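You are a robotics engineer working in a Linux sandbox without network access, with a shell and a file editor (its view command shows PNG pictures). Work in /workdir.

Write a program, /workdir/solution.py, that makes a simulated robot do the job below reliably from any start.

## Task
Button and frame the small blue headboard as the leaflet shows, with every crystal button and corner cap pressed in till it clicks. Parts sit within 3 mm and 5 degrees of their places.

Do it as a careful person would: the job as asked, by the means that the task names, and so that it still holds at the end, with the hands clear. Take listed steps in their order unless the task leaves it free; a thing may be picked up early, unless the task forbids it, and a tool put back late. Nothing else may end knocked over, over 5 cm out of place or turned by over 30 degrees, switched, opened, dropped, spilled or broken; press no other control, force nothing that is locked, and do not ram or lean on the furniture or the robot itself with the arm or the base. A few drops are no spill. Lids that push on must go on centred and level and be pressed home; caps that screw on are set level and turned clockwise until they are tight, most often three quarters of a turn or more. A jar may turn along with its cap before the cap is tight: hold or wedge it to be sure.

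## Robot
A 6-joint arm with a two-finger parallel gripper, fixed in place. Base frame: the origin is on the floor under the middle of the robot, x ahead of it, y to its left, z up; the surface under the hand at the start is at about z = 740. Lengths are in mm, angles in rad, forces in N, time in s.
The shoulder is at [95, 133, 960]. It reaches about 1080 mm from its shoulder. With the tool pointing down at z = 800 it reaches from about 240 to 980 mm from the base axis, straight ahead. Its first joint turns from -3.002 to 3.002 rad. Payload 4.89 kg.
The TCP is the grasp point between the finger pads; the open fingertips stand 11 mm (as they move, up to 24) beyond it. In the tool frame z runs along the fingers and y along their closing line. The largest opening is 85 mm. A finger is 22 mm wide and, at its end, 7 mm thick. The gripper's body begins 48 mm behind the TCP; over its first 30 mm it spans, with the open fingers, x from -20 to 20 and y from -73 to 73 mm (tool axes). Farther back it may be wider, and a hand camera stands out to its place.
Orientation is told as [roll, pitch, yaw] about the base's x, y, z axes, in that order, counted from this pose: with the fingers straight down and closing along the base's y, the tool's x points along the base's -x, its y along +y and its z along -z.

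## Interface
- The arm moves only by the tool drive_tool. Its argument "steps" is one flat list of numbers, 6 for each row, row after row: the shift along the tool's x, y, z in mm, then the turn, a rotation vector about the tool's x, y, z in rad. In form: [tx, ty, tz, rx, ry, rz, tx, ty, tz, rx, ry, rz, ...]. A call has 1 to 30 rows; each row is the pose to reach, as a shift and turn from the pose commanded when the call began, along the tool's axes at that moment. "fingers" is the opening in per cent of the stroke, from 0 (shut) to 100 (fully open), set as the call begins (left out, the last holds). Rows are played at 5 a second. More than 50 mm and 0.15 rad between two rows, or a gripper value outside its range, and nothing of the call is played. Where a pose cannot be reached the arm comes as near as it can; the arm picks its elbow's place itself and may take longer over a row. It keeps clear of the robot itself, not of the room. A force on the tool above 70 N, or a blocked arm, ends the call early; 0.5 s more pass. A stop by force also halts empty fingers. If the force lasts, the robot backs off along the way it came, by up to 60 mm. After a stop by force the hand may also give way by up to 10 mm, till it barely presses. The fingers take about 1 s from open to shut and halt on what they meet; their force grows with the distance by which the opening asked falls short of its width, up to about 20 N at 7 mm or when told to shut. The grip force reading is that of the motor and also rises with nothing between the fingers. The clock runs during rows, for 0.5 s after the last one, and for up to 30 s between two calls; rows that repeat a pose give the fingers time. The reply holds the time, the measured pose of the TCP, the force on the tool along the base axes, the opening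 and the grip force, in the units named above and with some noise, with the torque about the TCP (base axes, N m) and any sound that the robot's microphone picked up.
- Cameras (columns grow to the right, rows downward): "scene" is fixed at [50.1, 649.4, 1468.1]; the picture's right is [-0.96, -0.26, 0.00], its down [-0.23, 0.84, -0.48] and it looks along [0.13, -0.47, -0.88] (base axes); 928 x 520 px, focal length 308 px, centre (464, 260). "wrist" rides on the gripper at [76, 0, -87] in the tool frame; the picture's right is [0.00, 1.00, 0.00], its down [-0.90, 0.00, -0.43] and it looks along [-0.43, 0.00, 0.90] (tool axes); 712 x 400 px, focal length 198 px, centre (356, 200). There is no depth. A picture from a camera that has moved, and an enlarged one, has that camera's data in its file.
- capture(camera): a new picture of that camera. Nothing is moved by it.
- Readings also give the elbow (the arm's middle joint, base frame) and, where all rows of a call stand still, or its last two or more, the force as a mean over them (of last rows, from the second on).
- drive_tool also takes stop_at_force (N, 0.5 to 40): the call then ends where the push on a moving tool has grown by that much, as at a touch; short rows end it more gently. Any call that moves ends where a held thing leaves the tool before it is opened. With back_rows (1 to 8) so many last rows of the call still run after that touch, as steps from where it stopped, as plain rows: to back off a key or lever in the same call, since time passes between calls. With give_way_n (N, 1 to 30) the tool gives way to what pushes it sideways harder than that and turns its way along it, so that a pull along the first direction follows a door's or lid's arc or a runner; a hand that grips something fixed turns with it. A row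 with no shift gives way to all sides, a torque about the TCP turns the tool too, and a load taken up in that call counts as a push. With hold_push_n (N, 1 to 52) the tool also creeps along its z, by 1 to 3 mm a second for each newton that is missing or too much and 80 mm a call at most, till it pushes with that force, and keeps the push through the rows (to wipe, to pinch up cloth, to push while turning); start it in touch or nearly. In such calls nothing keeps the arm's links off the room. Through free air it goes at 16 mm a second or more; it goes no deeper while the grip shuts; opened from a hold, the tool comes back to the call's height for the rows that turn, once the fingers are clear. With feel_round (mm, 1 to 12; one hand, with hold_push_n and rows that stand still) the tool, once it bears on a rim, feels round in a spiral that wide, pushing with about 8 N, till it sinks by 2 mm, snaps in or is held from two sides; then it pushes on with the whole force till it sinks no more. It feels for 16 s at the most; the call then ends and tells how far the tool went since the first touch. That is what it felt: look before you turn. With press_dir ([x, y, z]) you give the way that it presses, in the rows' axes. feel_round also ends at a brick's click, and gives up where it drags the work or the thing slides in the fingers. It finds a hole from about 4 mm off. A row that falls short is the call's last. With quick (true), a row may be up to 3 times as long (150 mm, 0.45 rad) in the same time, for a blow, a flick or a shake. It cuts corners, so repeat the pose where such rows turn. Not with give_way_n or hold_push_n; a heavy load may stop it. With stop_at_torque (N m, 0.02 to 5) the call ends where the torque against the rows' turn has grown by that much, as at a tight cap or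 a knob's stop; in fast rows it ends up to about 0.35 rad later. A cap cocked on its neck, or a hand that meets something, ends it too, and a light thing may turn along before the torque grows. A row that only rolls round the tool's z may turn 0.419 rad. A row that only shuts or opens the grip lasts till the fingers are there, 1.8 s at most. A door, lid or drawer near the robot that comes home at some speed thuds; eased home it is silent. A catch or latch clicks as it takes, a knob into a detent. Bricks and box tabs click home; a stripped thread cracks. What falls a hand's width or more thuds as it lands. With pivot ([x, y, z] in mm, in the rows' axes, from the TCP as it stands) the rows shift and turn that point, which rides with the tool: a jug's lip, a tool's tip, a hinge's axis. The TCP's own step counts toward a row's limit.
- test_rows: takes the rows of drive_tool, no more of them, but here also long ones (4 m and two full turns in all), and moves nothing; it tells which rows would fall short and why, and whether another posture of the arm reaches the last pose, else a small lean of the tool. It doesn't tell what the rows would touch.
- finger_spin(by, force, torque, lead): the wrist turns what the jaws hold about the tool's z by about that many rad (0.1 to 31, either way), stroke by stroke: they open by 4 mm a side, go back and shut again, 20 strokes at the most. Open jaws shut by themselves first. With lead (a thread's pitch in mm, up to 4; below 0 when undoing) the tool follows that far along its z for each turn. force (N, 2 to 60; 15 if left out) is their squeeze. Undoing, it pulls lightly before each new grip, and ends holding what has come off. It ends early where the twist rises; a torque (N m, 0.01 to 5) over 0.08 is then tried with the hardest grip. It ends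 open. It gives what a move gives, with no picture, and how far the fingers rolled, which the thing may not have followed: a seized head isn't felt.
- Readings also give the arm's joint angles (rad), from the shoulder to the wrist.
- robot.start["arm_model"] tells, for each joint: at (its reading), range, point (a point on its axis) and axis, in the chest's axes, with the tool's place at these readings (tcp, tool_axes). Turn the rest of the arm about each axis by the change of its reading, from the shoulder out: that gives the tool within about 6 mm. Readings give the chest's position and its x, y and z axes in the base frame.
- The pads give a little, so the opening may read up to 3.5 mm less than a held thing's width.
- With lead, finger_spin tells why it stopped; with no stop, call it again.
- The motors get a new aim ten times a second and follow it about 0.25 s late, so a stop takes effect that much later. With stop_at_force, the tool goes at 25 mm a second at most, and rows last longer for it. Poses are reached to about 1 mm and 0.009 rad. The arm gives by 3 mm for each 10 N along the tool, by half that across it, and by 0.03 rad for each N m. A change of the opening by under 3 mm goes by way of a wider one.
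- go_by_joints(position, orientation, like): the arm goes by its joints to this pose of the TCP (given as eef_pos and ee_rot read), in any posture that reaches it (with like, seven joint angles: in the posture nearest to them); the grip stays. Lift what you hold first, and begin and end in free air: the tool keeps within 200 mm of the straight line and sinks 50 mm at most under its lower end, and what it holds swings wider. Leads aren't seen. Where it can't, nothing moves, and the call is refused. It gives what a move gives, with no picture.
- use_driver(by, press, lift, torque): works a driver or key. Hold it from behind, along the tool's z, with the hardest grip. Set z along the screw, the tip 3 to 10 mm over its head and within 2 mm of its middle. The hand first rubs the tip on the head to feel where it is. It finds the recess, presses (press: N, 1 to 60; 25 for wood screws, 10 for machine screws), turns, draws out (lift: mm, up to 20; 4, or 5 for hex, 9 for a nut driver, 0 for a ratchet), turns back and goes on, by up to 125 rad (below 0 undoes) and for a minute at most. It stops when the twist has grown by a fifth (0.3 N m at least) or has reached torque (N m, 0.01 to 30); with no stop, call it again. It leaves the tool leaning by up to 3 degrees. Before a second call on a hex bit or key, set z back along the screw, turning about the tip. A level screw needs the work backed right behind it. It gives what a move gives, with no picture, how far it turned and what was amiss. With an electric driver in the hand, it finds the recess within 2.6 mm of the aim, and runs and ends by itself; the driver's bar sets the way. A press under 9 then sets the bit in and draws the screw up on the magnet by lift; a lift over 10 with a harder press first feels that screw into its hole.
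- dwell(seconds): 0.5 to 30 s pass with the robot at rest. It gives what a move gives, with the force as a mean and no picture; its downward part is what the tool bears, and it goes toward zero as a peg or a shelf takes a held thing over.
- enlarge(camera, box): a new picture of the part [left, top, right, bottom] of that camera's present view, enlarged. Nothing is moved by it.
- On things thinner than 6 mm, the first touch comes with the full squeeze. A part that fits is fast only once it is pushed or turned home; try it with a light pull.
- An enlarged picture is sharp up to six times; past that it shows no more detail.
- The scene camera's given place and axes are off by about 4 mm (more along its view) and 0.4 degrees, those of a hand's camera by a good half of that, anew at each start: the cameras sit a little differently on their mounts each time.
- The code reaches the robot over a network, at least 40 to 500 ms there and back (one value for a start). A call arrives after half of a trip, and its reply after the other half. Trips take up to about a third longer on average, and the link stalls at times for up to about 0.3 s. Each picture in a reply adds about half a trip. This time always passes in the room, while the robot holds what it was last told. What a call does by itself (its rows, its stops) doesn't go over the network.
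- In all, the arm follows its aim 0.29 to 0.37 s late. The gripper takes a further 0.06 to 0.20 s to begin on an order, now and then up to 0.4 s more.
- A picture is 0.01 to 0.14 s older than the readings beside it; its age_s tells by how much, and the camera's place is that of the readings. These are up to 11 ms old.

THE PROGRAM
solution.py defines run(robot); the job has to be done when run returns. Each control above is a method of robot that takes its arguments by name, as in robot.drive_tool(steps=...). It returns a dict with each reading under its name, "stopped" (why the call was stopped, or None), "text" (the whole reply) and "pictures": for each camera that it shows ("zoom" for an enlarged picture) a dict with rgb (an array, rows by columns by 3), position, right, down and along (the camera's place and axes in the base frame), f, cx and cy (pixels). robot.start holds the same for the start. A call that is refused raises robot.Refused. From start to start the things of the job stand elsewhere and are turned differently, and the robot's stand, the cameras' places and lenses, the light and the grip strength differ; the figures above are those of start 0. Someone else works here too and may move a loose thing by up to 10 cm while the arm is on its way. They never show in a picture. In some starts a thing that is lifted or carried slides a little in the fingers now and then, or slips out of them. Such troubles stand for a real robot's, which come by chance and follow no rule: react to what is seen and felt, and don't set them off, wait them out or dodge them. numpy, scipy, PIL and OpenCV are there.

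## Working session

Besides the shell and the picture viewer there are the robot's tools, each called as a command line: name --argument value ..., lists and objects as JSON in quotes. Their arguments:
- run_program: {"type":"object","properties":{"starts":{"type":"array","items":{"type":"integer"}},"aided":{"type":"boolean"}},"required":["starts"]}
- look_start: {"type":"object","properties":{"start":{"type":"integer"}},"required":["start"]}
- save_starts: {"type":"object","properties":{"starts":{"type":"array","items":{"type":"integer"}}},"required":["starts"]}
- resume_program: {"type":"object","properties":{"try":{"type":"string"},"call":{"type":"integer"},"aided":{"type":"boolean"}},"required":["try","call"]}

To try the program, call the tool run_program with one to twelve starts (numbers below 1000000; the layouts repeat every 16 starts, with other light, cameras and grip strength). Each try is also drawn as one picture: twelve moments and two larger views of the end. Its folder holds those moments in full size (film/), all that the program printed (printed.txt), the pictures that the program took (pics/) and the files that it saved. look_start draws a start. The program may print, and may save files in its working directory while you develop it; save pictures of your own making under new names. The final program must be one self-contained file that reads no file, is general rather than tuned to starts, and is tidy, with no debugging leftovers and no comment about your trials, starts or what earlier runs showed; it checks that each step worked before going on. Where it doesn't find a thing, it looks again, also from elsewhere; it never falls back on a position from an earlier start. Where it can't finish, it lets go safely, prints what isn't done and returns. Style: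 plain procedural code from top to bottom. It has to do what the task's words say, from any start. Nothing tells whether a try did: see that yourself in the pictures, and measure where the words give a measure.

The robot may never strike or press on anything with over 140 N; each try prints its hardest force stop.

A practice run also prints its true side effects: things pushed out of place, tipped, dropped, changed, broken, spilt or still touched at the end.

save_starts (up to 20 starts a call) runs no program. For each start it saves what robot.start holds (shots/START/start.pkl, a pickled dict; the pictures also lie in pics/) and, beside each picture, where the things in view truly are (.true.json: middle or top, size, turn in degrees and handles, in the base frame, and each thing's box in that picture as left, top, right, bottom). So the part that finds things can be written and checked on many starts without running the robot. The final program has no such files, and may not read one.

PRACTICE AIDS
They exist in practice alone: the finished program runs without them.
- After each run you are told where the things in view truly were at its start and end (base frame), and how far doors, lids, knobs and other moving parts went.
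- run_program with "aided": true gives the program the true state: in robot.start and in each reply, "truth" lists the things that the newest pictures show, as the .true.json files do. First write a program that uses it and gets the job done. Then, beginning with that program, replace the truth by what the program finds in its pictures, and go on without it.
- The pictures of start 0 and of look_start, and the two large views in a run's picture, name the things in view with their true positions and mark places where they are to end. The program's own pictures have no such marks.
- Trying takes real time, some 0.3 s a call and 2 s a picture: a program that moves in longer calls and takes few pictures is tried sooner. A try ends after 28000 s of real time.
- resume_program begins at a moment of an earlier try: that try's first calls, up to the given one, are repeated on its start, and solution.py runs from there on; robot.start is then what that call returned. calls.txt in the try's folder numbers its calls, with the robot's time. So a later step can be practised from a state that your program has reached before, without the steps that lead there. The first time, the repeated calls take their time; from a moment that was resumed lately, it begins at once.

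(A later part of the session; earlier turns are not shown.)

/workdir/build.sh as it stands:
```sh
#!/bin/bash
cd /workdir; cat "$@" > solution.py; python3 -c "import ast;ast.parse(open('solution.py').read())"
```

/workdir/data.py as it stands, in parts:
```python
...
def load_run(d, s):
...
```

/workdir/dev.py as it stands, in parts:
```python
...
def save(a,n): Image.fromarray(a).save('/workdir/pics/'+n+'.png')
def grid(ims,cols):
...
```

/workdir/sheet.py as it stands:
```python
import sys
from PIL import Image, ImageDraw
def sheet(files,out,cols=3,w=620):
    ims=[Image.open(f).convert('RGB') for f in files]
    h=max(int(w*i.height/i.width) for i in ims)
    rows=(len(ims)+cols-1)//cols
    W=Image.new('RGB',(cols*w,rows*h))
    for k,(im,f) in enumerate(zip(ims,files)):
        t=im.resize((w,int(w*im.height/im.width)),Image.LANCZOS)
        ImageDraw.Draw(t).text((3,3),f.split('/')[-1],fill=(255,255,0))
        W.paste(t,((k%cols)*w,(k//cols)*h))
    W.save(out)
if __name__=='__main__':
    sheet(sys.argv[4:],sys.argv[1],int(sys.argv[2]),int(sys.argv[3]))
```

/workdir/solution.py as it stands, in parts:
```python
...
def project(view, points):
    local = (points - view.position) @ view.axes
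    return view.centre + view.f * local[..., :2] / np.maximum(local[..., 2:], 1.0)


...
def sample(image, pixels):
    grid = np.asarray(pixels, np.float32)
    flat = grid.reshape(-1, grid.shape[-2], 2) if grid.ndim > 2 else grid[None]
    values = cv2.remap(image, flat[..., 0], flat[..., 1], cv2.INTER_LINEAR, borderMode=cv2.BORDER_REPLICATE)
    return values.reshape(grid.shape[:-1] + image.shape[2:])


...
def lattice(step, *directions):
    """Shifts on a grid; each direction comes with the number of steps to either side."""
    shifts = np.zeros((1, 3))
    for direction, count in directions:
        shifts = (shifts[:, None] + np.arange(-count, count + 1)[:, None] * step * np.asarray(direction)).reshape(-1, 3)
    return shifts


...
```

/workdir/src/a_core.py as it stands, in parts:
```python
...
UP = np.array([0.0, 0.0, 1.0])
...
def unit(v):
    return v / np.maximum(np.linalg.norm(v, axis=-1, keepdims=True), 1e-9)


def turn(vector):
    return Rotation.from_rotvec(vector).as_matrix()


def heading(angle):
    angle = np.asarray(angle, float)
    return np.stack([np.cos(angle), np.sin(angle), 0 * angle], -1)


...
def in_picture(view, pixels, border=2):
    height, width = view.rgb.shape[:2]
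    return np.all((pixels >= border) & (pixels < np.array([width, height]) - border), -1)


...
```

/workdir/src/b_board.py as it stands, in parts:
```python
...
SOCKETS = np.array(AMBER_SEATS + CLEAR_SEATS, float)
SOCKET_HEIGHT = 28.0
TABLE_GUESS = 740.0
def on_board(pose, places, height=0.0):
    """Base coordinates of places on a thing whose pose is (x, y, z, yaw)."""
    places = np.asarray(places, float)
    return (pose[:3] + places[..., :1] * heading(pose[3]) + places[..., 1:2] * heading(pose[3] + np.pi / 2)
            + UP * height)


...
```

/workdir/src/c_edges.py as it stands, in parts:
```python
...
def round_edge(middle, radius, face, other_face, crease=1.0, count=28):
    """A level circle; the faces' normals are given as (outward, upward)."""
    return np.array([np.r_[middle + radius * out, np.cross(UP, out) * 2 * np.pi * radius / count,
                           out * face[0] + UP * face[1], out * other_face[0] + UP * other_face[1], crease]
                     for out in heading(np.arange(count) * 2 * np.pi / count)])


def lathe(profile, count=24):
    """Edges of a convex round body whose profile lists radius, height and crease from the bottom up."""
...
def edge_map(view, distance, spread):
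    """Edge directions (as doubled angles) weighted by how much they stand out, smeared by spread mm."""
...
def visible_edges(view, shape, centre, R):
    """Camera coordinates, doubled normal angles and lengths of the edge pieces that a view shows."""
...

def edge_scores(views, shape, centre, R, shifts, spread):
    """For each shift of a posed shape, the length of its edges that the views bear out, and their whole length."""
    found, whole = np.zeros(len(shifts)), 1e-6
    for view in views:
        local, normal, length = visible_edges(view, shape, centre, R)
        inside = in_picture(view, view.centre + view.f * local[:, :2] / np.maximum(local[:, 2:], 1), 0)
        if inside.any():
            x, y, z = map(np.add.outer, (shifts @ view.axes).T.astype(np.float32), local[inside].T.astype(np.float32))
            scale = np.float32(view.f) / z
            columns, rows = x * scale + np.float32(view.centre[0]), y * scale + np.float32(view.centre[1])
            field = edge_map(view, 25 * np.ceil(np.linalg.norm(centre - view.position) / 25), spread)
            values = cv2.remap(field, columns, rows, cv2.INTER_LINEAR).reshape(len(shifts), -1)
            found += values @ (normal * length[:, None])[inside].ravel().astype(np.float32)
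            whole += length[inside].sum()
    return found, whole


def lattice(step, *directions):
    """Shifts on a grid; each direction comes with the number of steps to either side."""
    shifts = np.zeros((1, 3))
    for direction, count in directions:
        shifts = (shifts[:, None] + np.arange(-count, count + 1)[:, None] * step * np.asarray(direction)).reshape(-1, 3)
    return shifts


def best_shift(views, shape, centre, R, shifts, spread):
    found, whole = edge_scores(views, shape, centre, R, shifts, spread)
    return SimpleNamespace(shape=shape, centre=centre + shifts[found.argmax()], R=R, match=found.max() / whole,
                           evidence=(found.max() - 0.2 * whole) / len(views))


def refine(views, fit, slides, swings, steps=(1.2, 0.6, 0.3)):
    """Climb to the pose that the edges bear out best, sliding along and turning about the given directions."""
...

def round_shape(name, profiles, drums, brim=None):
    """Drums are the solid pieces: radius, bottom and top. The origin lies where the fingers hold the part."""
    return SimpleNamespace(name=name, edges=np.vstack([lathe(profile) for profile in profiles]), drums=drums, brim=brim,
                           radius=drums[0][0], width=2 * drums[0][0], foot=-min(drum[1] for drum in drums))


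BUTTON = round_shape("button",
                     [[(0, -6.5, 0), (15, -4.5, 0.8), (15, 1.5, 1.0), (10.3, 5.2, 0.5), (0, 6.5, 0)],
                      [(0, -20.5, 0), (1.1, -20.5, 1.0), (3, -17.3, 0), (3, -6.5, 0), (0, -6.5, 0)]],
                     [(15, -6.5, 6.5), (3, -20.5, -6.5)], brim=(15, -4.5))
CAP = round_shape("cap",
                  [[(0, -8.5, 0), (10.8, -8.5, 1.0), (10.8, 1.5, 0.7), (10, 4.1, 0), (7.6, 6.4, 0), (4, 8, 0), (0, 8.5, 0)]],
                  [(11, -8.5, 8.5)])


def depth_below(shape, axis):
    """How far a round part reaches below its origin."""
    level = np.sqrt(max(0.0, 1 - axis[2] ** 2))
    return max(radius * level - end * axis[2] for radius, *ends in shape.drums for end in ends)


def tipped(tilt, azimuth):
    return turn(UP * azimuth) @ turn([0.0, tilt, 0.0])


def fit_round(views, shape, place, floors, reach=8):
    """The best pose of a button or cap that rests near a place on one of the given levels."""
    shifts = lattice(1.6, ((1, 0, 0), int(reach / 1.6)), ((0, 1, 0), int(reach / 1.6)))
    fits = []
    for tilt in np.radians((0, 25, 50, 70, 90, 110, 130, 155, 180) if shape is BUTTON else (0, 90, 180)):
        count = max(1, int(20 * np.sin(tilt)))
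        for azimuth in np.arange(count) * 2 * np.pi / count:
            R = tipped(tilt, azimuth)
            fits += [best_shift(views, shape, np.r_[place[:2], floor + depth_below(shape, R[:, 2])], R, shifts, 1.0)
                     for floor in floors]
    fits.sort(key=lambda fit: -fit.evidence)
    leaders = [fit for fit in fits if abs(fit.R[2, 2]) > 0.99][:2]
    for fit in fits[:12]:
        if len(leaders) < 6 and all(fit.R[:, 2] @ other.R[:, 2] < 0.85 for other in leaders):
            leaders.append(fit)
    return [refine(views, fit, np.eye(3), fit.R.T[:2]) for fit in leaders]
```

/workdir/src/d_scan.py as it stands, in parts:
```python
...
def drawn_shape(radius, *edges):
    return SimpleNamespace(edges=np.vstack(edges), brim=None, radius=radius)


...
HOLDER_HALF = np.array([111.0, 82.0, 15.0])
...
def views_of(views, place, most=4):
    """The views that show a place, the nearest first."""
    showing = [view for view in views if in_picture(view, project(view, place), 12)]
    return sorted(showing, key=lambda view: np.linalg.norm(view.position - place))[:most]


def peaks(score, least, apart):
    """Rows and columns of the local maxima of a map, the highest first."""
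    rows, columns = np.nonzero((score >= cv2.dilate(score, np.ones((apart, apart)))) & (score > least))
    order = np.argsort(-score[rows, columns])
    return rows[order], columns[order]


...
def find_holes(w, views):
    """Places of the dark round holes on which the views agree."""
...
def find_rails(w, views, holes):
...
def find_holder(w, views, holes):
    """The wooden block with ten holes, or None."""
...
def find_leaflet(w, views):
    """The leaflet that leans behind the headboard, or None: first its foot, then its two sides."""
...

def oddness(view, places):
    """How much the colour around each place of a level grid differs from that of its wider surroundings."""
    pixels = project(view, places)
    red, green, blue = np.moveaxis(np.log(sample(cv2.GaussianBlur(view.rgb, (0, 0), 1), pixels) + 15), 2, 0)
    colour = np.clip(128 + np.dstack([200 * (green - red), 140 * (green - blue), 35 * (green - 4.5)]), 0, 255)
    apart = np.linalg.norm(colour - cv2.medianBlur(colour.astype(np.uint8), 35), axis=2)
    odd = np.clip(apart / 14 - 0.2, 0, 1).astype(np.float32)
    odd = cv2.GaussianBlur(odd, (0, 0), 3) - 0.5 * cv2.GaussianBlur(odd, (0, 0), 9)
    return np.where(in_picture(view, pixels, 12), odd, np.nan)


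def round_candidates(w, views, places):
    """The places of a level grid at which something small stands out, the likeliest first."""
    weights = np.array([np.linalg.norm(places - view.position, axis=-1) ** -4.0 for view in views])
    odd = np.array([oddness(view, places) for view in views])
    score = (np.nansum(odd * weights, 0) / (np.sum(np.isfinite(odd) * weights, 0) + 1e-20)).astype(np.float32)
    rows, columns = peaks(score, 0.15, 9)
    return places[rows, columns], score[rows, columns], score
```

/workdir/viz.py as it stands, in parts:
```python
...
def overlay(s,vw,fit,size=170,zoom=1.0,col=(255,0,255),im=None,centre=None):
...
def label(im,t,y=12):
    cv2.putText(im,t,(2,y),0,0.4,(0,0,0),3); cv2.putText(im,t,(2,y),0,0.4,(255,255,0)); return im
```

View /workdir/pics/t1.png

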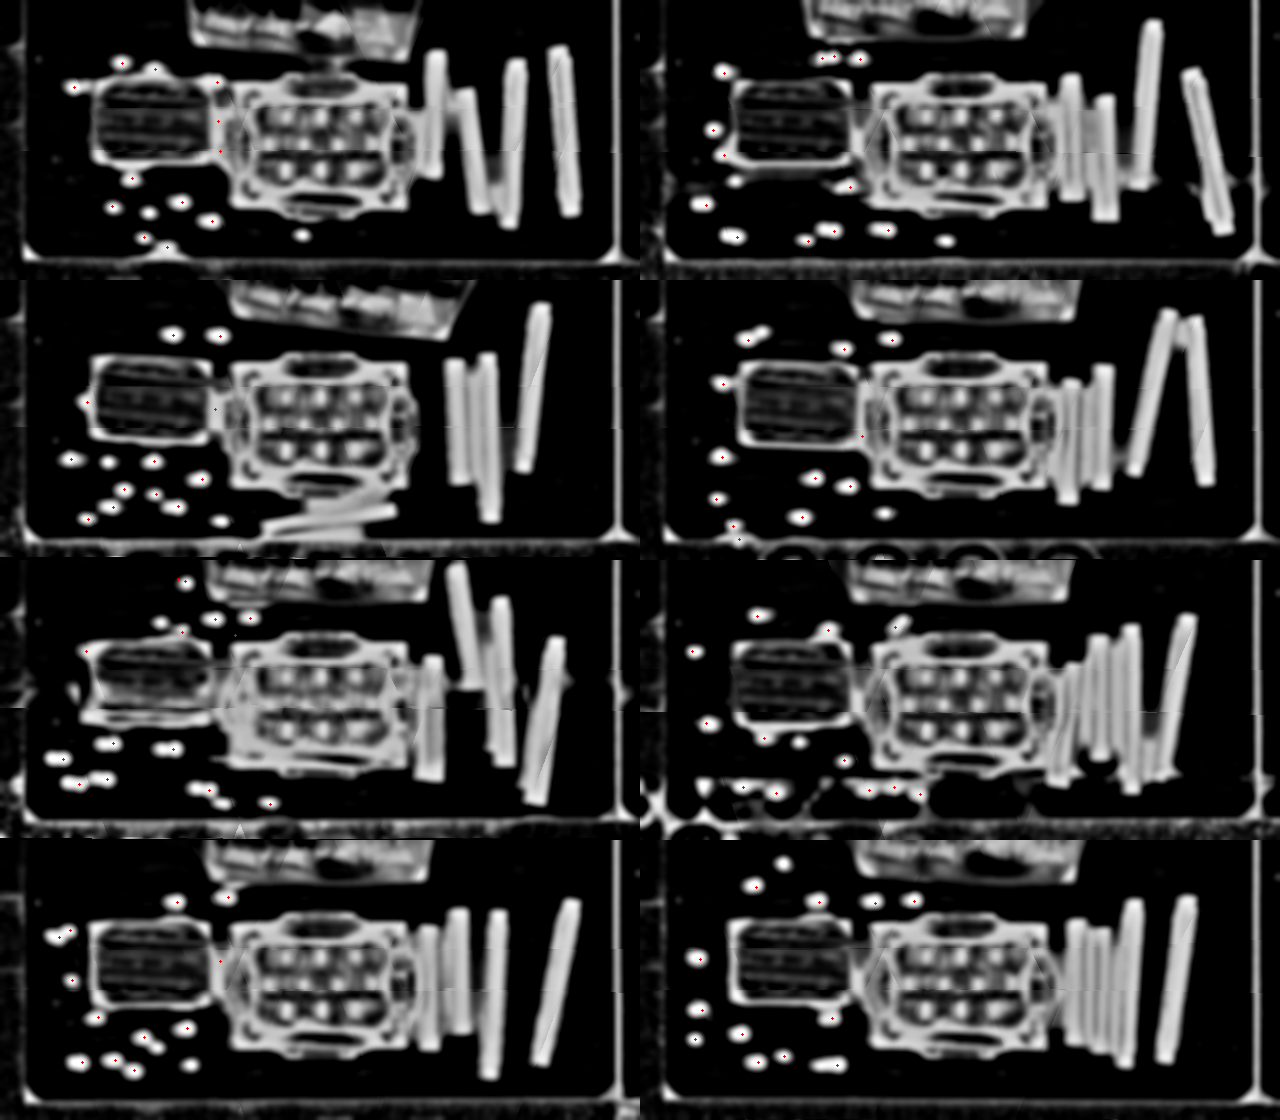

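```bash
cd /workdir && cat > src/e_room.py <<'E'


# ---------------------------------------------------------------- solids in the room

def solid(centre, R, half, round_=False, margin=0.0):
    """A box, or a drum round its z, with the room that the hand has to leave around it."""
    return SimpleNamespace(centre=np.asarray(centre, float), R=R, half=np.array(half, float), round=round_, margin=margin)


def part_solids(shape, centre, R):
    if shape.drums:
        return [solid(centre + R[:, 2] * (low + high) / 2, R, (radius, radius, (high - low) / 2), True)
                for radius, low, high in shape.drums]
    return [solid(centre, R, (shape.radius - 28, 14, 12)), solid(centre + R[:, 2] * (shape.lap - 6), R, (shape.radius, 14, 6))]


def furniture(w):
    """The headboard in its jig, the parts fixed to it, and the holder."""
    R = turn(UP * w.board[3])

    def block(u, v, half_u, half_v, height):
        return solid(on_board(w.board, (u, v), height / 2 - SOCKET_HEIGHT), R, (half_u, half_v, height / 2))

    solids = [block(0, 0, 170, 125, 12), block(0, 0, 140, 95, 28), block(0, 0, 125, 80, 30.5)]
    for side in (-1, 1):
        solids += [block(0, 134.5 * side, 69, 8.5, 12), block(178.5 * side, 0, 8.5, 50, 12)]
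    solids += [block(u, v, 4, 4, 46) for u, v in DOWELS]
    if w.holder:
        solids.append(solid(w.holder.centre, w.holder.R, HOLDER_HALF, margin=1.0))
    return solids + [piece for part in w.fixed for piece in part_solids(part.shape, part.centre, part.R)]


def leaflet_solids(w):
    """The leaning sheet and the stand behind it; where it was not seen, all that room is left free."""
    sheet = w.leaflet or SimpleNamespace(centre=on_board(w.board, (0, 190), -SOCKET_HEIGHT), R=turn(UP * w.board[3]))
    half = 213 if w.leaflet else 300
    leaning = sheet.R @ turn([-np.pi / 6, 0, 0])
    return [solid(sheet.centre + leaning @ [0, 60, 150], leaning, (half, 60, 152), margin=12.0),
            solid(sheet.centre + sheet.R @ [0, 200, 130], sheet.R, (half, 50, 130), margin=12.0)]


def distance_to(piece, points):
    """Distance of points from a solid, below zero inside it."""
    x, y, z = np.moveaxis(np.abs((points - piece.centre) @ piece.R), -1, 0)
    gaps = [np.hypot(x, y) - piece.half[0]] if piece.round else [x - piece.half[0], y - piece.half[1]]
    gaps.append(z - piece.half[2])
    return np.sqrt(sum(np.maximum(gap, 0) ** 2 for gap in gaps)) + np.minimum(np.maximum.reduce(gaps), 0)


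def floor_under(w, places, solids):
    """Height of the highest level face under each place."""
    floor = np.full(places.shape[:-1], w.table)
    for piece in solids:
        level = np.concatenate([places[..., :2], np.full_like(places[..., :1], piece.centre[2])], -1)
        floor = np.where(distance_to(piece, level) < 0, np.maximum(floor, piece.centre[2] + piece.half[2]), floor)
    return floor
E
python3 - <<'E'
t=open('/workdir/src/d_scan.py').read()
i=t.index('def oddness')
t=t[:i]+'''def round_candidates(views, places, searched):
    """The places of a grid at which something like a button or cap shows, the likeliest first."""
    poses = [(CAP, np.eye(3)), (CAP, tipped(1.57, 0)), (CAP, tipped(1.57, 1.57)), (BUTTON, np.eye(3)), (BUTTON, tipped(np.pi, 0))]
    poses += [(BUTTON, tipped(tilt, azimuth)) for tilt in (0.87, 1.57, 2.2) for azimuth in np.arange(8) * np.pi / 4]
    score = np.zeros(searched.shape, np.float32)
    tiles = np.arange(len(score))[:, None] // 27 * 1000 + np.arange(score.shape[1]) // 27
    for tile in np.unique(tiles[searched]):
        cells = searched & (tiles == tile)
        middle, best = places[cells].mean(0), 0.0
        near = views_of(views, middle, 2)
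        for shape, R in poses:
            found, whole = edge_scores(near, shape, middle + UP * depth_below(shape, R[:, 2]), R, places[cells] - middle, 1.5)
            best = np.maximum(best, found / (whole + 50))
        score[cells] = best
    rows, columns = peaks(score, 0.2, 7)
    return places[rows, columns], score[rows,columns]
'''
open('/workdir/src/d_scan.py','w').write(t)
t=open('/workdir/src/b_board.py').read()
t=t.replace("SOCKET_HEIGHT = 28.0","DOWELS = [(-156, -111), (156, -111), (156, 111), (-156, 111)]\nSOCKET_HEIGHT = 28.0")
open('/workdir/src/b_board.py','w').write(t)
E
./build.sh src/a_core.py src/b_board.py src/c_edges.py src/d_scan.py src/e_room.py
cat > t6.py <<'E'
import solution as s, data, dev, numpy as np, cv2, glob, time, viz, sys, pickle
from types import SimpleNamespace as NS
runs=sorted(glob.glob('runs/008*')+glob.glob('runs/009*')); ims=[]
for d in runs:
    D=data.load_run(d,s); w=NS(board=D['board'],table=D['board'][2]-28,fixed=[])
    vs=[v for v in D['views'] if v.tag=='survey']
    holes=s.find_holes(w,vs); rails=s.find_rails(w,vs,holes); w.holder=s.find_holder(w,vs,holes); w.leaflet=s.find_leaflet(w,vs)
    u,v=np.meshgrid(np.arange(-620,620,3.),np.arange(290,-270,-3.))
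    P=s.on_board(w.board,np.stack([u,v],-1),-28)
    solids=s.furniture(w)+[p for r in rails for p in s.part_solids(r.shape,r.centre,r.R)]
    free=np.min([s.distance_to(p,P+s.UP*11) for p in solids+s.leaflet_solids(w)],0)>2
    t0=time.time(); c,sc=s.round_candidates(vs,P,free)
    tp=[t for t in D['truth'] if 'cap' in t['name'] or 'crystal' in t['name']]
    hit=[]
    for t in tp:
        dd=np.linalg.norm((c-t['centre'])[:,:2],axis=1); k=np.nonzero(dd<12)[0]
        hit.append((int(k[0]),round(float(sc[k[0]]),2),int(dd[k[0]])) if len(k) else (999,t['name'][:3],t['tilt']))
    print(d[-2:],'round %.1fs'%(time.time()-t0),len(c),len(tp),sorted(hit)[-5:],sc[[16,20,30]].round(2),flush=True)
E
python3 t6.py
```

```text
10 round 10.8s 319 12 [(9, 0.63, 0), (10, 0.61, 3), (11, 0.52, 8), (12, 0.49, 2), (14, 0.45, 0)] [0.44 0.43 0.41]
13 round 6.9s 344 12 [(9, 0.67, 2), (10, 0.59, 1), (11, 0.58, 3), (12, 0.55, 1), (13, 0.51, 2)] [0.45 0.44 0.42]
t2 round 10.0s 325 12 [(9, 0.62, 1), (10, 0.47, 0), (16, 0.44, 1), (18, 0.43, 6), (38, 0.4, 1)] [0.44 0.43 0.41]
t8 round 10.6s 347 12 [(9, 0.64, 2), (10, 0.63, 1), (11, 0.56, 1), (13, 0.49, 1), (26, 0.43, 7)] [0.47 0.44 0.42]
16 round 10.6s 338 12 [(9, 0.69, 1), (10, 0.68, 1), (11, 0.65, 1), (12, 0.63, 1), (13, 0.51, 1)] [0.45 0.42 0.4 ]
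20 round 11.0s 326 12 [(9, 0.71, 0), (10, 0.58, 1), (11, 0.58, 0), (28, 0.43, 6), (33, 0.42, 2)] [0.47 0.46 0.43]
22 round 11.3s 348 14 [(19, 0.46, 1), (23, 0.44, 8), (73, 0.36, 3), (999, 'cle', 180), (999, 'cor', 0)] [0.49 0.45 0.41]
25 round 11.6s 358 12 [(9, 0.6, 0), (10, 0.59, 3), (11, 0.55, 11), (12, 0.51, 4), (15, 0.45, 2)] [0.45 0.43 0.39]
27 round 10.8s 324 12 [(9, 0.66, 0), (10, 0.55, 0), (12, 0.52, 4), (15, 0.47, 0), (22, 0.45, 1)] [0.47 0.46 0.42]
28 round 7.2s 303 12 [(9, 0.51, 1), (11, 0.49, 2), (19, 0.46, 1), (24, 0.45, 0), (34, 0.42, 1)] [0.46 0.46 0.43]
```

```bash
cd /workdir && cat > t8.py <<'E'
import solution as s, data, dev, numpy as np, cv2, glob, time, viz, sys, pickle
from types import SimpleNamespace as NS
runs=sorted(glob.glob('runs/008*')+glob.glob('runs/009*')); ims=[]
patch=s.lattice(3.5,((1,0,0),2),((0,1,0),2)); patch=patch[np.linalg.norm(patch,axis=1)<8]+s.UP*15
rng=np.random.default_rng(0)
for d in runs:
    D=data.load_run(d,s); w=NS(board=D['board'],table=D['board'][2]-28,fixed=[])
    vs=[v for v in D['views'] if v.tag=='survey']
    def var(p):
        near=s.views_of(vs,p,2)
        return np.mean([np.log(s.sample(v.rgb,s.project(v,p+patch))+15).std(0).mean() for v in near])
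    tp=[t for t in D['truth'] if 'cap' in t['name'] or 'crystal' in t['name']]
    a=sorted(var(np.r_[t['centre'][:2],740]) for t in tp)
    b=[var(s.on_board(w.board,(rng.uniform(-580,-200),rng.uniform(-220,-60)),-28)) for k in range(200)]
    print(d[-2:],np.round(a[:5],3),np.percentile(b,[25,50,65]).round(3))
E
python3 t8.py
```

```text
10 [0.192 0.26  0.262 0.264 0.268] [0.013 0.019 0.024]
13 [0.195 0.233 0.243 0.299 0.331] [0.016 0.023 0.06 ]
t2 [0.262 0.318 0.325 0.345 0.35 ] [0.015 0.022 0.031]
t8 [0.175 0.188 0.195 0.269 0.304] [0.016 0.025 0.044]
16 [0.268 0.273 0.317 0.344 0.345] [0.023 0.031 0.042]
20 [0.237 0.265 0.274 0.279 0.285] [0.013 0.019 0.025]
22 [0.026 0.171 0.172 0.178 0.187] [0.013 0.018 0.029]
25 [0.199 0.247 0.252 0.268 0.271] [0.015 0.025 0.075]
27 [0.21  0.255 0.266 0.291 0.328] [0.016 0.024 0.037]
28 [0.256 0.267 0.269 0.303 0.312] [0.016 0.022 0.028]
```

```bash
cd /workdir && python3 - <<'E'
t=open('/workdir/src/c_edges.py').read()
t=t.replace("[(15, -6.5, 6.5), (3, -20.5, -6.5)], brim","[(15, -4.5, 1.5), (10.3, 1.5, 6.5), (3, -17.3, -4.5), (1.1, -20.5, -17.3)], brim")
i=t.index('def fit_round')
t=t[:i].rstrip()+'\n'
open('/workdir/src/c_edges.py','w').write(t)
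t=open('/workdir/src/d_scan.py').read()
i=t.index('def round_candidates')
t=t[:i]+'''def round_candidates(views, places, searched):
    """The places of a grid at which something like a button or cap shows, the likeliest first."""
    poses = [(CAP, np.eye(3)), (BUTTON, np.eye(3)), (BUTTON, tipped(np.pi, 0))]
    poses += [(CAP, tipped(1.57, azimuth)) for azimuth in np.arange(4) * np.pi / 2]
    poses += [(BUTTON, tipped(tilt, azimuth)) for tilt in (0.87, 1.57, 2.3) for azimuth in np.arange(10) * np.pi / 5]
    patch = lattice(3.5, ((1, 0, 0), 2), ((0, 1, 0), 2))
    patch = patch[np.linalg.norm(patch, axis=1) < 8] + UP * 15
    score = np.zeros(searched.shape, np.float32)
    tiles = np.arange(len(score))[:, None] // 32 * 1000 + np.arange(score.shape[1]) // 32
    for tile in np.unique(tiles[searched]):
        cells = searched & (tiles == tile)
        near = views_of(views, places[cells].mean(0), 3)
        glitter = [np.log(sample(view.rgb, project(view, places[cells][:, None] + patch)) + 15).std(1).mean(1) for view in near]
        cells[cells] = np.mean(glitter, 0) > 0.09 if near else False
        for shape, R in poses if cells.any() else []:
            middle = places[cells].mean(0)
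            found, whole = edge_scores(near, shape, middle + UP * depth_below(shape, R[:, 2]), R, places[cells] - middle, 1.2)
            score[cells] = np.maximum(score[cells], found / (whole + 25 * len(near)))
    return places[peaks(score, 0.25, 9)]


def yellowness(views, fit):
    """The share of a part's crystal or dome that looks amber or golden; None where too little of it shows."""
    out = heading(np.arange(12) * np.pi / 6)
    points = np.vstack([out * 0.33 * fit.shape.radius + UP * 5.9, out * 0.8 * fit.shape.radius + UP * 3.9]) @ fit.R.T
    normals = unit(np.vstack([out * 0.13 + UP, out * 0.8 + UP])) @ fit.R.T
    colours = np.vstack([sample(view.rgb, project(view, fit.centre + points))[normals @ unit(view.position - fit.centre) > 0.2]
                         for view in views]) + 4
    return np.mean(colours[:, 2] < 0.38 * colours[:, 0]) if len(colours) > 3 else None


def fit_round(views, shape, place, floors):
    """The best pose of a button or cap that rests near a place on one of the given levels."""
    shifts = lattice(1.5, ((1, 0, 0), 5), ((0, 1, 0), 5))
    steady = np.radians((0, 50, 90, 180) if shape is BUTTON else (0, 90, 180))
    fits = []
    for tilt in np.r_[steady, np.radians((25, 70, 115, 140) if shape is BUTTON else ())]:
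        count = max(1, int(18 * np.sin(tilt)))
        for R in [tipped(tilt, azimuth) for azimuth in np.arange(count) * 2 * np.pi / count]:
            fits += [best_shift(views, shape, np.r_[place[:2], floor + depth_below(shape, R[:, 2])], R, shifts, 1.0)
                     for floor in floors]
    fits.sort(key=lambda fit: -fit.evidence)
    if fits[0].match < 0.3:
        return fits[0]
    leaders = []
    for fit in fits[:10]:
        if len(leaders) < 3 and all(fit.R[:, 2] @ other.R[:, 2] < 0.85 for other in leaders):
            leaders.append(fit)
    leaders = [refine(views, fit, np.eye(3), fit.R.T[:2], (1.0, 0.5)) for fit in leaders]
    leaders += [refine(views, fit, np.eye(3)[:2], [], (1.0, 0.5)) for fit in [fit for fit in fits if abs(fit.R[2, 2]) > 0.99][:2]]

    def merit(fit):
        afloat = np.abs(fit.centre[2] - depth_below(shape, fit.R[:, 2]) - np.array(floors)).min()
        askew = np.abs(steady - np.arccos(np.clip(fit.R[2, 2], -1, 1))).min()
        return fit.evidence * (1 - 0.04 * np.clip(afloat - 1.2, 0, 8) - 0.1 * min(askew / 0.08, 1))

    return max(leaders, key=merit)


def find_round_parts(w, views, places, searched, solids, most):
    """The buttons and caps that rest on the searched places."""
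    found = []
    for place in round_candidates(views, places, searched)[:most]:
        if any(np.linalg.norm((place - part.centre)[:2]) < 13 and part.match > 0.5 for part in found):
            continue
        near = views_of(views, place, 3)
        floors = np.unique(floor_under(w, place + lattice(9, ((1, 0, 0), 1), ((0, 1, 0), 1)), solids).round())[:2]
        for shape in (BUTTON, CAP) if near else ():
            fit = fit_round(near, shape, place, floors)
            yellow = yellowness(near, fit)
            fit.colour = None if yellow is None else "amber" if yellow > 0.5 else "clear"
            fit.yellow = yellow
            if fit.match > 0.3 and (shape is BUTTON or fit.colour != "clear"):
                found.append(fit)
    parts = []
    for fit in sorted(found, key=lambda fit: -fit.match):
        if all(np.linalg.norm(fit.centre - part.centre) > 17 for part in parts):
            parts.append(fit)
    return parts
'''
open('/workdir/src/d_scan.py','w').write(t)
E
./build.sh src/a_core.py src/b_board.py src/c_edges.py src/d_scan.py src/e_room.py
cat > t6.py <<'E'
import solution as s, data, dev, numpy as np, cv2, glob, time, viz, sys, pickle
from types import SimpleNamespace as NS
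runs=sorted(glob.glob('runs/008*')+glob.glob('runs/009*'))[int(sys.argv[1])::2]; ims=[]
for d in runs:
    D=data.load_run(d,s); w=NS(board=D['board'],table=D['board'][2]-28,fixed=[])
    vs=[v for v in D['views'] if v.tag=='survey']
    holes=s.find_holes(w,vs); rails=s.find_rails(w,vs,holes); w.holder=s.find_holder(w,vs,holes); w.leaflet=s.find_leaflet(w,vs)
    u,v=np.meshgrid(np.arange(-620,620,2.5),np.arange(290,-270,-2.5))
    P=s.on_board(w.board,np.stack([u,v],-1),-28)
    solids=s.furniture(w)+[p for r in rails for p in s.part_solids(r.shape,r.centre,r.R)]
    free=np.min([s.distance_to(p,P+s.UP*11) for p in solids+s.leaflet_solids(w)],0)>2
    t0=time.time(); parts=s.find_round_parts(w,vs,P,free,solids,30)
    tp=[t for t in D['truth'] if 'cap' in t['name'] or 'crystal' in t['name']]
    out=[]; used=set()
    for f in parts:
        c=f.centre-(7 if f.shape is s.BUTTON else 0)*f.R[:,2]; tilt=int(np.degrees(np.arccos(np.clip(f.R[2,2],-1,1))))
        dd=[np.linalg.norm(c-t['centre']) for t in tp]; k=int(np.argmin(dd)); t=tp[k]
        name=('cap' if f.shape is s.CAP else f.colour or '?')
        tag='%s%d:%.2f/%.0f'%(name[:2],tilt,f.match,f.evidence)
        if dd[k]<4 and abs(tilt-t['tilt'])<12 and (name in t['name'] or name=='?'): used.add(k); out.append(tag if t['tilt'] or f.match<.55 else '.')
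        else:
            out.append('['+tag+(' vs %s%d %.0f'%(t['name'][:2],t['tilt'],dd[k]) if dd[k]<15 else '')+']')
            if f.match>0.4: ims.append(viz.label(viz.overlay(s,s.views_of(vs,f.centre)[0],f,170,3),d[-2:]+' '+tag))
    print(d[-2:],'%.0fs'%(time.time()-t0),' '.join(out),'MISS',[(t['name'][:2],t['tilt']) for k,t in enumerate(tp) if k not in used],flush=True)
dev.save(dev.grid(ims[:32],8),'t1_'+sys.argv[1])
E
export OPENBLAS_NUM_THREADS=1; python3 t6.py 0 > o0 & python3 t6.py 1 > o1; wait; cat o0 o1; python3 sheet.py pics/t1.png 1 1360 pics/t1_0.png pics/t1_1.png
```

```text
10 28s [ca180:1.01/86] . [ca0:0.83/64] . ?179:0.76/99 . . . am50:0.67/67 . . . . cl0:0.55/60 [cl119:0.49/45] [cl132:0.42/32] [cl130:0.42/29] [cl132:0.42/32] [cl132:0.41/31] [cl55:0.40/28] [cl92:0.37/30] [am134:0.36/28] [cl114:0.35/25] [cl89:0.35/15] [ca169:0.35/18] [cl89:0.34/25] [cl47:0.34/21] [cl114:0.34/24] MISS []
t2 26s . [ca0:0.93/74] . [ca0:0.87/69] . . . . . . . cl0:0.55/62 ?124:0.54/51 [cl122:0.51/47] [cl122:0.51/45] cl7:0.51/55 [cl122:0.48/40] [cl128:0.45/44] [cl0:0.44/43] [cl45:0.42/31] [cl47:0.42/29] [cl97:0.42/34] [cl46:0.41/29] [cl47:0.40/26] [cl55:0.39/27] [cl123:0.39/30] [cl99:0.38/32] [cl87:0.37/30] [cl125:0.37/26] [?75:0.35/29] MISS []
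16 26s [ca0:1.02/86] [ca0:1.02/82] . . ?180:0.80/103 . . . . . . . . . [cl65:0.51/45] [cl124:0.47/36] [cl124:0.47/35] [cl127:0.46/39] [cl124:0.45/34] [cl62:0.42/33] [cl62:0.41/31] [ca89:0.38/21] [cl115:0.38/25] [cl115:0.37/26] [cl55:0.37/28] [cl92:0.36/22] [cl109:0.35/25] [cl72:0.31/21] MISS []
22 25s [ca0:0.95/74] . . . . . [cl25:0.66/84] . . [cl26:0.63/75] [cl30:0.60/73] . . [?157:0.54/58] [cl50:0.52/56] [am45:0.51/56] cl0:0.49/46 [cl57:0.47/42] [cl117:0.42/31] [cl35:0.42/32 vs cl50 9] [cl62:0.40/32] [cl62:0.40/33] [cl62:0.40/30] [?94:0.39/35] [cl50:0.37/27] [cl89:0.37/26] [cl87:0.37/28] [cl50:0.35/24] [cl114:0.31/19] MISS [('cl', 50), ('am', 90), ('cl', 180), ('co', 0)]
27 26s [ca180:0.96/84 vs co0 2] [ca0:0.87/69] [ca0:0.86/68] . . . . . . ?180:0.63/74 ?180:0.62/74 [?177:0.56/52] cl0:0.52/57 [ca83:0.50/36] [cl119:0.50/45] [cl119:0.49/45] [cl114:0.46/44] cl0:0.46/47 cl47:0.45/44 [ca96:0.45/29] [cl117:0.41/30] [cl62:0.40/33] [cl50:0.37/26] [cl50:0.37/26] [am50:0.36/25] [?92:0.36/29] [am50:0.36/25] [cl114:0.32/19] MISS [('co', 0)]
13 26s . [ca0:0.96/77] [ca0:0.94/77] . . am50:0.75/91 am50:0.73/89 . . [cl22:0.66/83] . . [?173:0.61/75] . . . [cl65:0.51/45] [cl112:0.49/53] [cl119:0.48/39] [cl109:0.45/42] [cl60:0.42/33] [cl117:0.41/28] [cl60:0.41/32] [cl60:0.41/32] [cl117:0.40/30] [cl60:0.40/29] [cl89:0.35/25] [cl89:0.31/18] MISS []
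t8 27s . [ca0:0.96/81] [ca0:0.96/76] . . . . . . . ?180:0.66/79 [cl29:0.63/78] . . [cl48:0.50/51] [?164:0.49/50] [cl45:0.49/53] [cl124:0.47/43] cl50:0.45/41 [ca86:0.44/29] [cl0:0.44/44] [cl135:0.42/33] [cl132:0.42/30] [cl114:0.41/27] [cl135:0.41/32] [cl50:0.40/26] [cl77:0.40/35] [cl128:0.38/32] [cl135:0.38/27] MISS []
20 29s . [ca0:0.99/81] [ca0:0.98/79] . . . . [cl0:0.73/100 vs am0 1] . . . . . [cl112:0.53/59] [cl65:0.53/49] [cl112:0.53/60] [?180:0.52/53] [cl119:0.49/45] [ca169:0.45/29] [cl22:0.45/37] [cl124:0.43/35] [cl122:0.42/32] [cl112:0.37/29] [cl89:0.35/20] [cl47:0.34/24] [cl110:0.33/20] [cl47:0.32/21] [?140:0.30/18 vs am0 14] MISS [('cl', 42), ('am', 0)]
25 24s [ca180:0.98/93 vs co0 3] . [ca0:0.92/72] . . . . . [ca0:0.61/42] . ?180:0.56/63 . cl0:0.53/58 [cl65:0.51/45] [cl117:0.48/38] [cl124:0.48/41] [cl122:0.47/35] [cl124:0.47/37] [cl122:0.47/38] [cl122:0.47/35] cl52:0.47/46 [cl124:0.46/38] [cl124:0.45/36] [cl119:0.45/36] [cl127:0.42/33] [cl115:0.42/30] [cl31:0.37/30] [ca172:0.34/16] MISS [('co', 0)]
28 28s [ca180:0.99/86 vs co0 1] . [ca0:0.88/70] [ca180:0.80/73] . . . . . cl0:0.52/57 cl3:0.51/47 cl0:0.50/53 [cl122:0.50/46] cl0:0.49/52 [cl124:0.47/44] [ca169:0.47/31] [cl122:0.47/40] cl2:0.46/48 [ca116:0.46/34] [cl132:0.43/32] [?136:0.41/37 vs am0 12] [cl47:0.40/27] [cl45:0.40/27] [cl47:0.39/26] [cl94:0.39/30] [cl94:0.36/28] [cl89:0.36/25] [cl87:0.35/27] [am67:0.33/24] MISS [('co', 0)]
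```

View /workdir/pics/t1.png

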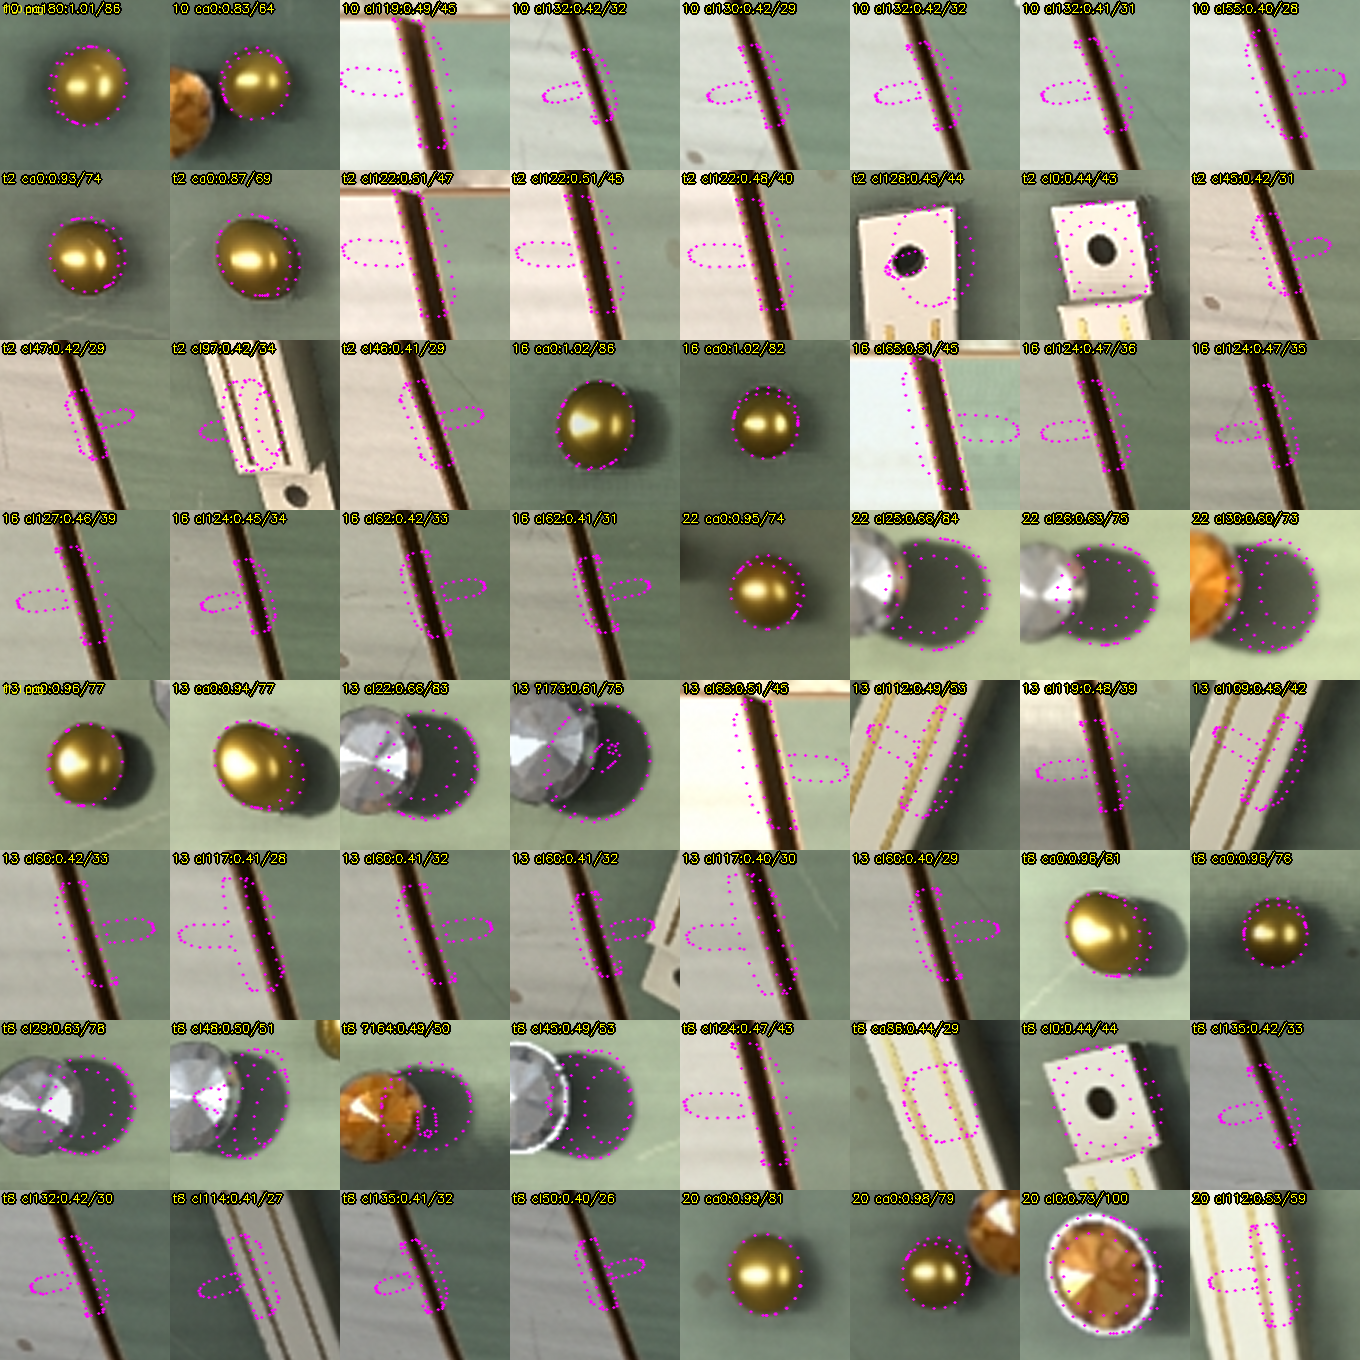

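```bash
cd /workdir && python3 - <<'E'
t=open('/workdir/src/c_edges.py').read()
a=t.index('def edge_scores'); b=t.index('def lattice')
t=t[:a]+'''def edge_scores(views, shape, centre, R, shifts, spread):
    """For each shift of a posed shape, the length of its edges that the views bear out, and their whole length.
    A round part must be borne out all round, so what only one direction of edges gives does not count."""
    found, whole = np.zeros(len(shifts)), 1e-6
    for view in views:
        local, normal, length = visible_edges(view, shape, centre, R)
        inside = in_picture(view, view.centre + view.f * local[:, :2] / np.maximum(local[:, 2:], 1), 0)
        local, normal, length = local[inside].astype(np.float32), normal[inside], length[inside]
        if length.sum() > 1:
            x, y, z = map(np.add.outer, (shifts @ view.axes).T.astype(np.float32), local.T)
            scale = np.float32(view.f) / z
            columns, rows = x * scale + np.float32(view.centre[0]), y * scale + np.float32(view.centre[1])
            field = edge_map(view, 25 * np.ceil(np.linalg.norm(centre - view.position) / 25), spread)
            values = cv2.remap(field, columns, rows, cv2.INTER_LINEAR).reshape(len(shifts), -1)
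            usual = length @ normal / length.sum()
            weights = np.c_[np.ones(len(normal)), (normal - usual) / (1.1 - np.hypot(*usual))] * length[:, None]
            sums = values @ (normal[:, :, None] * weights[:, None]).reshape(-1, 3).astype(np.float32)
            found += sums[:, 0] - bool(shape.drums) * 0.8 * np.hypot(sums[:, 1], sums[:, 2])
            whole += length.sum()
    return found, whole


'''+t[b:]
t=t.replace('''    return SimpleNamespace(name=name, edges=np.vstack([lathe(profile) for profile in profiles]), drums=drums, brim=brim,''','''    return SimpleNamespace(name=name, edges=np.vstack(edges), drums=drums, brim=brim,''').replace("def round_shape(name, profiles,","def round_shape(name, edges,")
a=t.index('BUTTON = round_shape'); b=t.index('def depth_below')
t=t[:a]+'''BUTTON = round_shape("button",
                     [lathe([(0, -6.5, 0), (15, -4.5, 0.8), (15, 1.5, 1.0), (10.3, 5.2, 0.5), (0, 6.5, 0)]),
                      lathe([(0, -20.5, 0), (1.1, -20.5, 1.0), (3, -17.3, 0), (3, -6.5, 0), (0, -6.5, 0)])],
                     [(15, -4.5, 1.5), (10.3, 1.5, 6.5), (3, -17.3, -4.5), (1.1, -20.5, -17.3)], brim=(15, -4.5))
CAP = round_shape("cap",
                  [lathe([(0, -8.5, 0), (10.8, -8.5, 1.0), (10.8, 1.5, 0.6), (10, 4.1, 0), (7.6, 6.4, 0), (4, 8, 0), (0, 8.5, 0)]),
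                   round_edge(UP * -8.5, 4.5, (0, -1), (0, -1), 2.0, 12)],
                  [(11, -8.5, 2.5), (7, 2.5, 8.5)])


'''+t[b:]
open('/workdir/src/c_edges.py','w').write(t)
t=open('/workdir/src/d_scan.py').read()
t=t.replace("edges=np.vstack(edges), brim=None, radius=radius)","edges=np.vstack(edges), brim=None, drums=None, radius=radius)")
a=t.index('def yellowness'); b=t.index('def fit_round')
t=t[:a]+'''def hues(colours):
    """How much greener than red and greener than blue colours are."""
    logs = np.log(colours + 8)
    return np.stack([logs[..., 1] - logs[..., 0], logs[..., 1] - logs[..., 2]], -1)


def colour_of(w, views, fit):
    """'amber' or 'clear' by the crystal or dome of a part; None where too little of it shows."""
    out = heading(np.arange(12) * np.pi / 6)
    points = np.vstack([out * 0.33 * fit.shape.radius + UP * 5.9, out * 0.8 * fit.shape.radius + UP * 3.9]) @ fit.R.T
    normals = unit(np.vstack([out * 0.13 + UP, out * 0.8 + UP])) @ fit.R.T
    colours = np.vstack([sample(view.rgb, project(view, fit.centre + points))[normals @ unit(view.position - fit.centre) > 0.2]
                         for view in views])
    fit.yellow=np.nan
    if len(colours) < 4:
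        return None
    fit.yellow=np.percentile((hues(colours) - w.table_hue)[:, 1],40)
    return "amber" if fit.yellow > 0.3 else "clear"


def looks_like_table(w, views, fit):
    """Whether the inside of a fitted part has the table's own hue, as a shadow has."""
    points = fit.centre + lattice(3.0, (fit.R[:, 0], 2), (fit.R[:, 1], 2))
    apart = np.vstack([hues(sample(view.rgb, project(view, points))) for view in views]) - w.table_hue
    fit.green=np.mean((apart[:, 0] > -0.035) & (apart[:, 1] > -0.07) & (apart.max(1)<0.15))
    return fit.green > 0.6


'''+t[b:]
t=t.replace('''            yellow = yellowness(near, fit)
            fit.colour = None if yellow is None else "amber" if yellow > 0.5 else "clear"
            fit.yellow = yellow
            if fit.match > 0.3 and (shape is BUTTON or fit.colour != "clear"):
''','''            fit.colour = colour_of(w, near, fit)
            buried = min(distance_to(piece, fit.centre) for piece in solids) < 2
            if fit.match > 0.2 and (shape is BUTTON or fit.colour != "clear") and not (buried or looks_like_table(w, near, fit)):
''').replace("fits[0].match < 0.3","fits[0].match < 0.2").replace("peaks(score, 0.25, 9)","peaks(score, 0.15, 9)")
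open('/workdir/src/d_scan.py','w').write(t)
t=open('/workdir/t6.py').read()
t=t.replace("    t0=time.time(); parts","    w.table_hue=np.median(np.vstack([s.hues(s.sample(v.rgb,s.project(v,P[::4,::4]))[s.in_picture(v,s.project(v,P[::4,::4]))&free[::4,::4]]) for v in vs]),0)\n    t0=time.time(); parts")
t=t.replace("tag='%s%d:%.2f/%.0f'%(name[:2],tilt,f.match,f.evidence)","tag='%s%d:%.2f'%(name[:2],tilt,f.match); Y.append((name[:2] if dd[k]>4 else t['name'][:2],round(float(f.yellow),2),round(float(f.green),2),dd[k]<4))")
t=t.replace("; ims=[]","; ims=[]; Y=[]").replace("f.match<.55","f.match<.45").replace("if f.match>0.4:","if f.match>0.27:").replace("        if dd[k]<4 and","        if name=='cap' and dd[k]>15 and tilt<5 and f.match>.5: out.append('c')\n        elif dd[k]<4 and")
t+='''
for n in ('am','cl','co'): 
    y=np.array([a[1:3] for a in Y if a[0]==n and a[3]]); print(n,np.nanpercentile(y[:,0],[0,10,90,100]).round(2),np.sort(y[:,1])[-3:])
'''
open('/workdir/t6.py','w').write(t)
E
./build.sh src/a_core.py src/b_board.py src/c_edges.py src/d_scan.py src/e_room.py
export OPENBLAS_NUM_THREADS=1; python3 t6.py 0 > o0 & python3 t6.py 1 > o1; wait; cat o0 o1; python3 sheet.py pics/t1.png 1 1100 pics/t1_0.png pics/t1_1.png
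```

```text
10 35s c . c . . ?179:0.72 . . am45:0.64 . . . [ca147:0.54 vs co0 4] . [?152:0.37] [ca166:0.36 vs cl0 11] [cl25:0.34] [?136:0.33 vs cl0 14] [cl85:0.32] [cl94:0.29] [?175:0.29] [cl15:0.29] [?114:0.27] [?134:0.26] [cl10:0.24] MISS [('co', 0)]
t2 31s c . . c . . . . . . . . ?124:0.45 cl2:0.44 [?149:0.34] [cl85:0.31] [ca172:0.30 vs cl0 11] [?112:0.30] [?119:0.29] [?122:0.29] [?170:0.28] [?139:0.27] [cl4:0.26] [ca96:0.26] [cl52:0.23] MISS []
16 34s c c . . . ?180:0.77 . . . . . . . . [cl25:0.36] [cl119:0.35] [cl24:0.33] [ca161:0.33 vs cl0 12] [cl112:0.31] [cl24:0.30] [?142:0.29] [cl27:0.28] MISS []
22 34s c . . c . . . . . . . [cl47:0.42] cl0:0.42 [cl102:0.41 vs am90 11] [cl89:0.37 vs am90 3] [cl52:0.34] [cl35:0.31 vs cl50 8] [cl25:0.28] [cl70:0.27] [cl32:0.27] [?134:0.27] [cl87:0.24] MISS [('cl', 50), ('am', 90), ('cl', 180), ('co', 0)]
27 31s . [ca156:0.77 vs co0 1] . . . . . ?180:0.60 [ca160:0.60] ?180:0.57 [ca180:0.57] [?180:0.51] . [cl25:0.40 vs cl0 6] [cl70:0.39] cl47:0.37 [ca169:0.36] [cl25:0.34] [?87:0.34] [cl122:0.32] [?117:0.28] [cl70:0.28] [?130:0.28] [?134:0.25] [cl10:0.23] MISS [('cl', 0), ('co', 0)]
am [0.04 0.42 0.61 0.69] [0. 0. 0.]
cl [-0.2  -0.18 -0.1  -0.09] [0. 0. 0.]
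co [0.5  0.54 0.68 0.7 ] [0. 0. 0.]
13 34s . c c . . am50:0.71 am50:0.68 . [cl15:0.65] . . . . . [cl56:0.36] [cl94:0.34] [cl70:0.34] [cl37:0.32] [?142:0.32] [?139:0.25] MISS [('cl', 0)]
t8 35s . c c . . . . . . . ?180:0.61 [cl29:0.60] . . [ca172:0.44 vs cl50 7] [?92:0.34] [cl38:0.32] [cl32:0.31] [?107:0.29] [cl89:0.29] [ca170:0.28 vs cl0 10] MISS [('cl', 50)]
20 35s . . c c . . . . . . . . . [ca166:0.49] [cl21:0.43] [ca169:0.35] [cl25:0.35] [cl24:0.34] [?172:0.32] [cl128:0.30 vs cl0 13] [?141:0.30 vs am0 14] [?165:0.29 vs cl0 10] [cl89:0.28] [cl23:0.25 vs cl42 2] [?137:0.24] MISS [('cl', 42)]
25 31s . c . . . . . . c ?180:0.55 . . . cl50:0.42 [cl30:0.37] [cl70:0.30] [cl55:0.29] [?87:0.29] [cl130:0.29] [cl24:0.28] [?112:0.28] [cl27:0.25] [cl132:0.22] MISS []
28 28s c . c [ca151:0.82 vs co0 1] . . . . . . cl0:0.43 cl0:0.42 cl0:0.38 [?136:0.36 vs am0 12] cl0:0.34 [cl25:0.34] [?112:0.31] [ca176:0.30 vs cl0 13] [cl57:0.28] [?172:0.27] [?144:0.27] [cl25:0.25] [?117:0.25] [cl117:0.25] [?149:0.24] [?177:0.24] [cl50:0.23] MISS [('co', 0)]
am [0.35 0.41 0.71 0.74] [0.   0.02 0.04]
cl [-0.2  -0.18 -0.12 -0.11] [0. 0. 0.]
co [0.56 0.6  0.7  0.71] [0.   0.   0.02]
```

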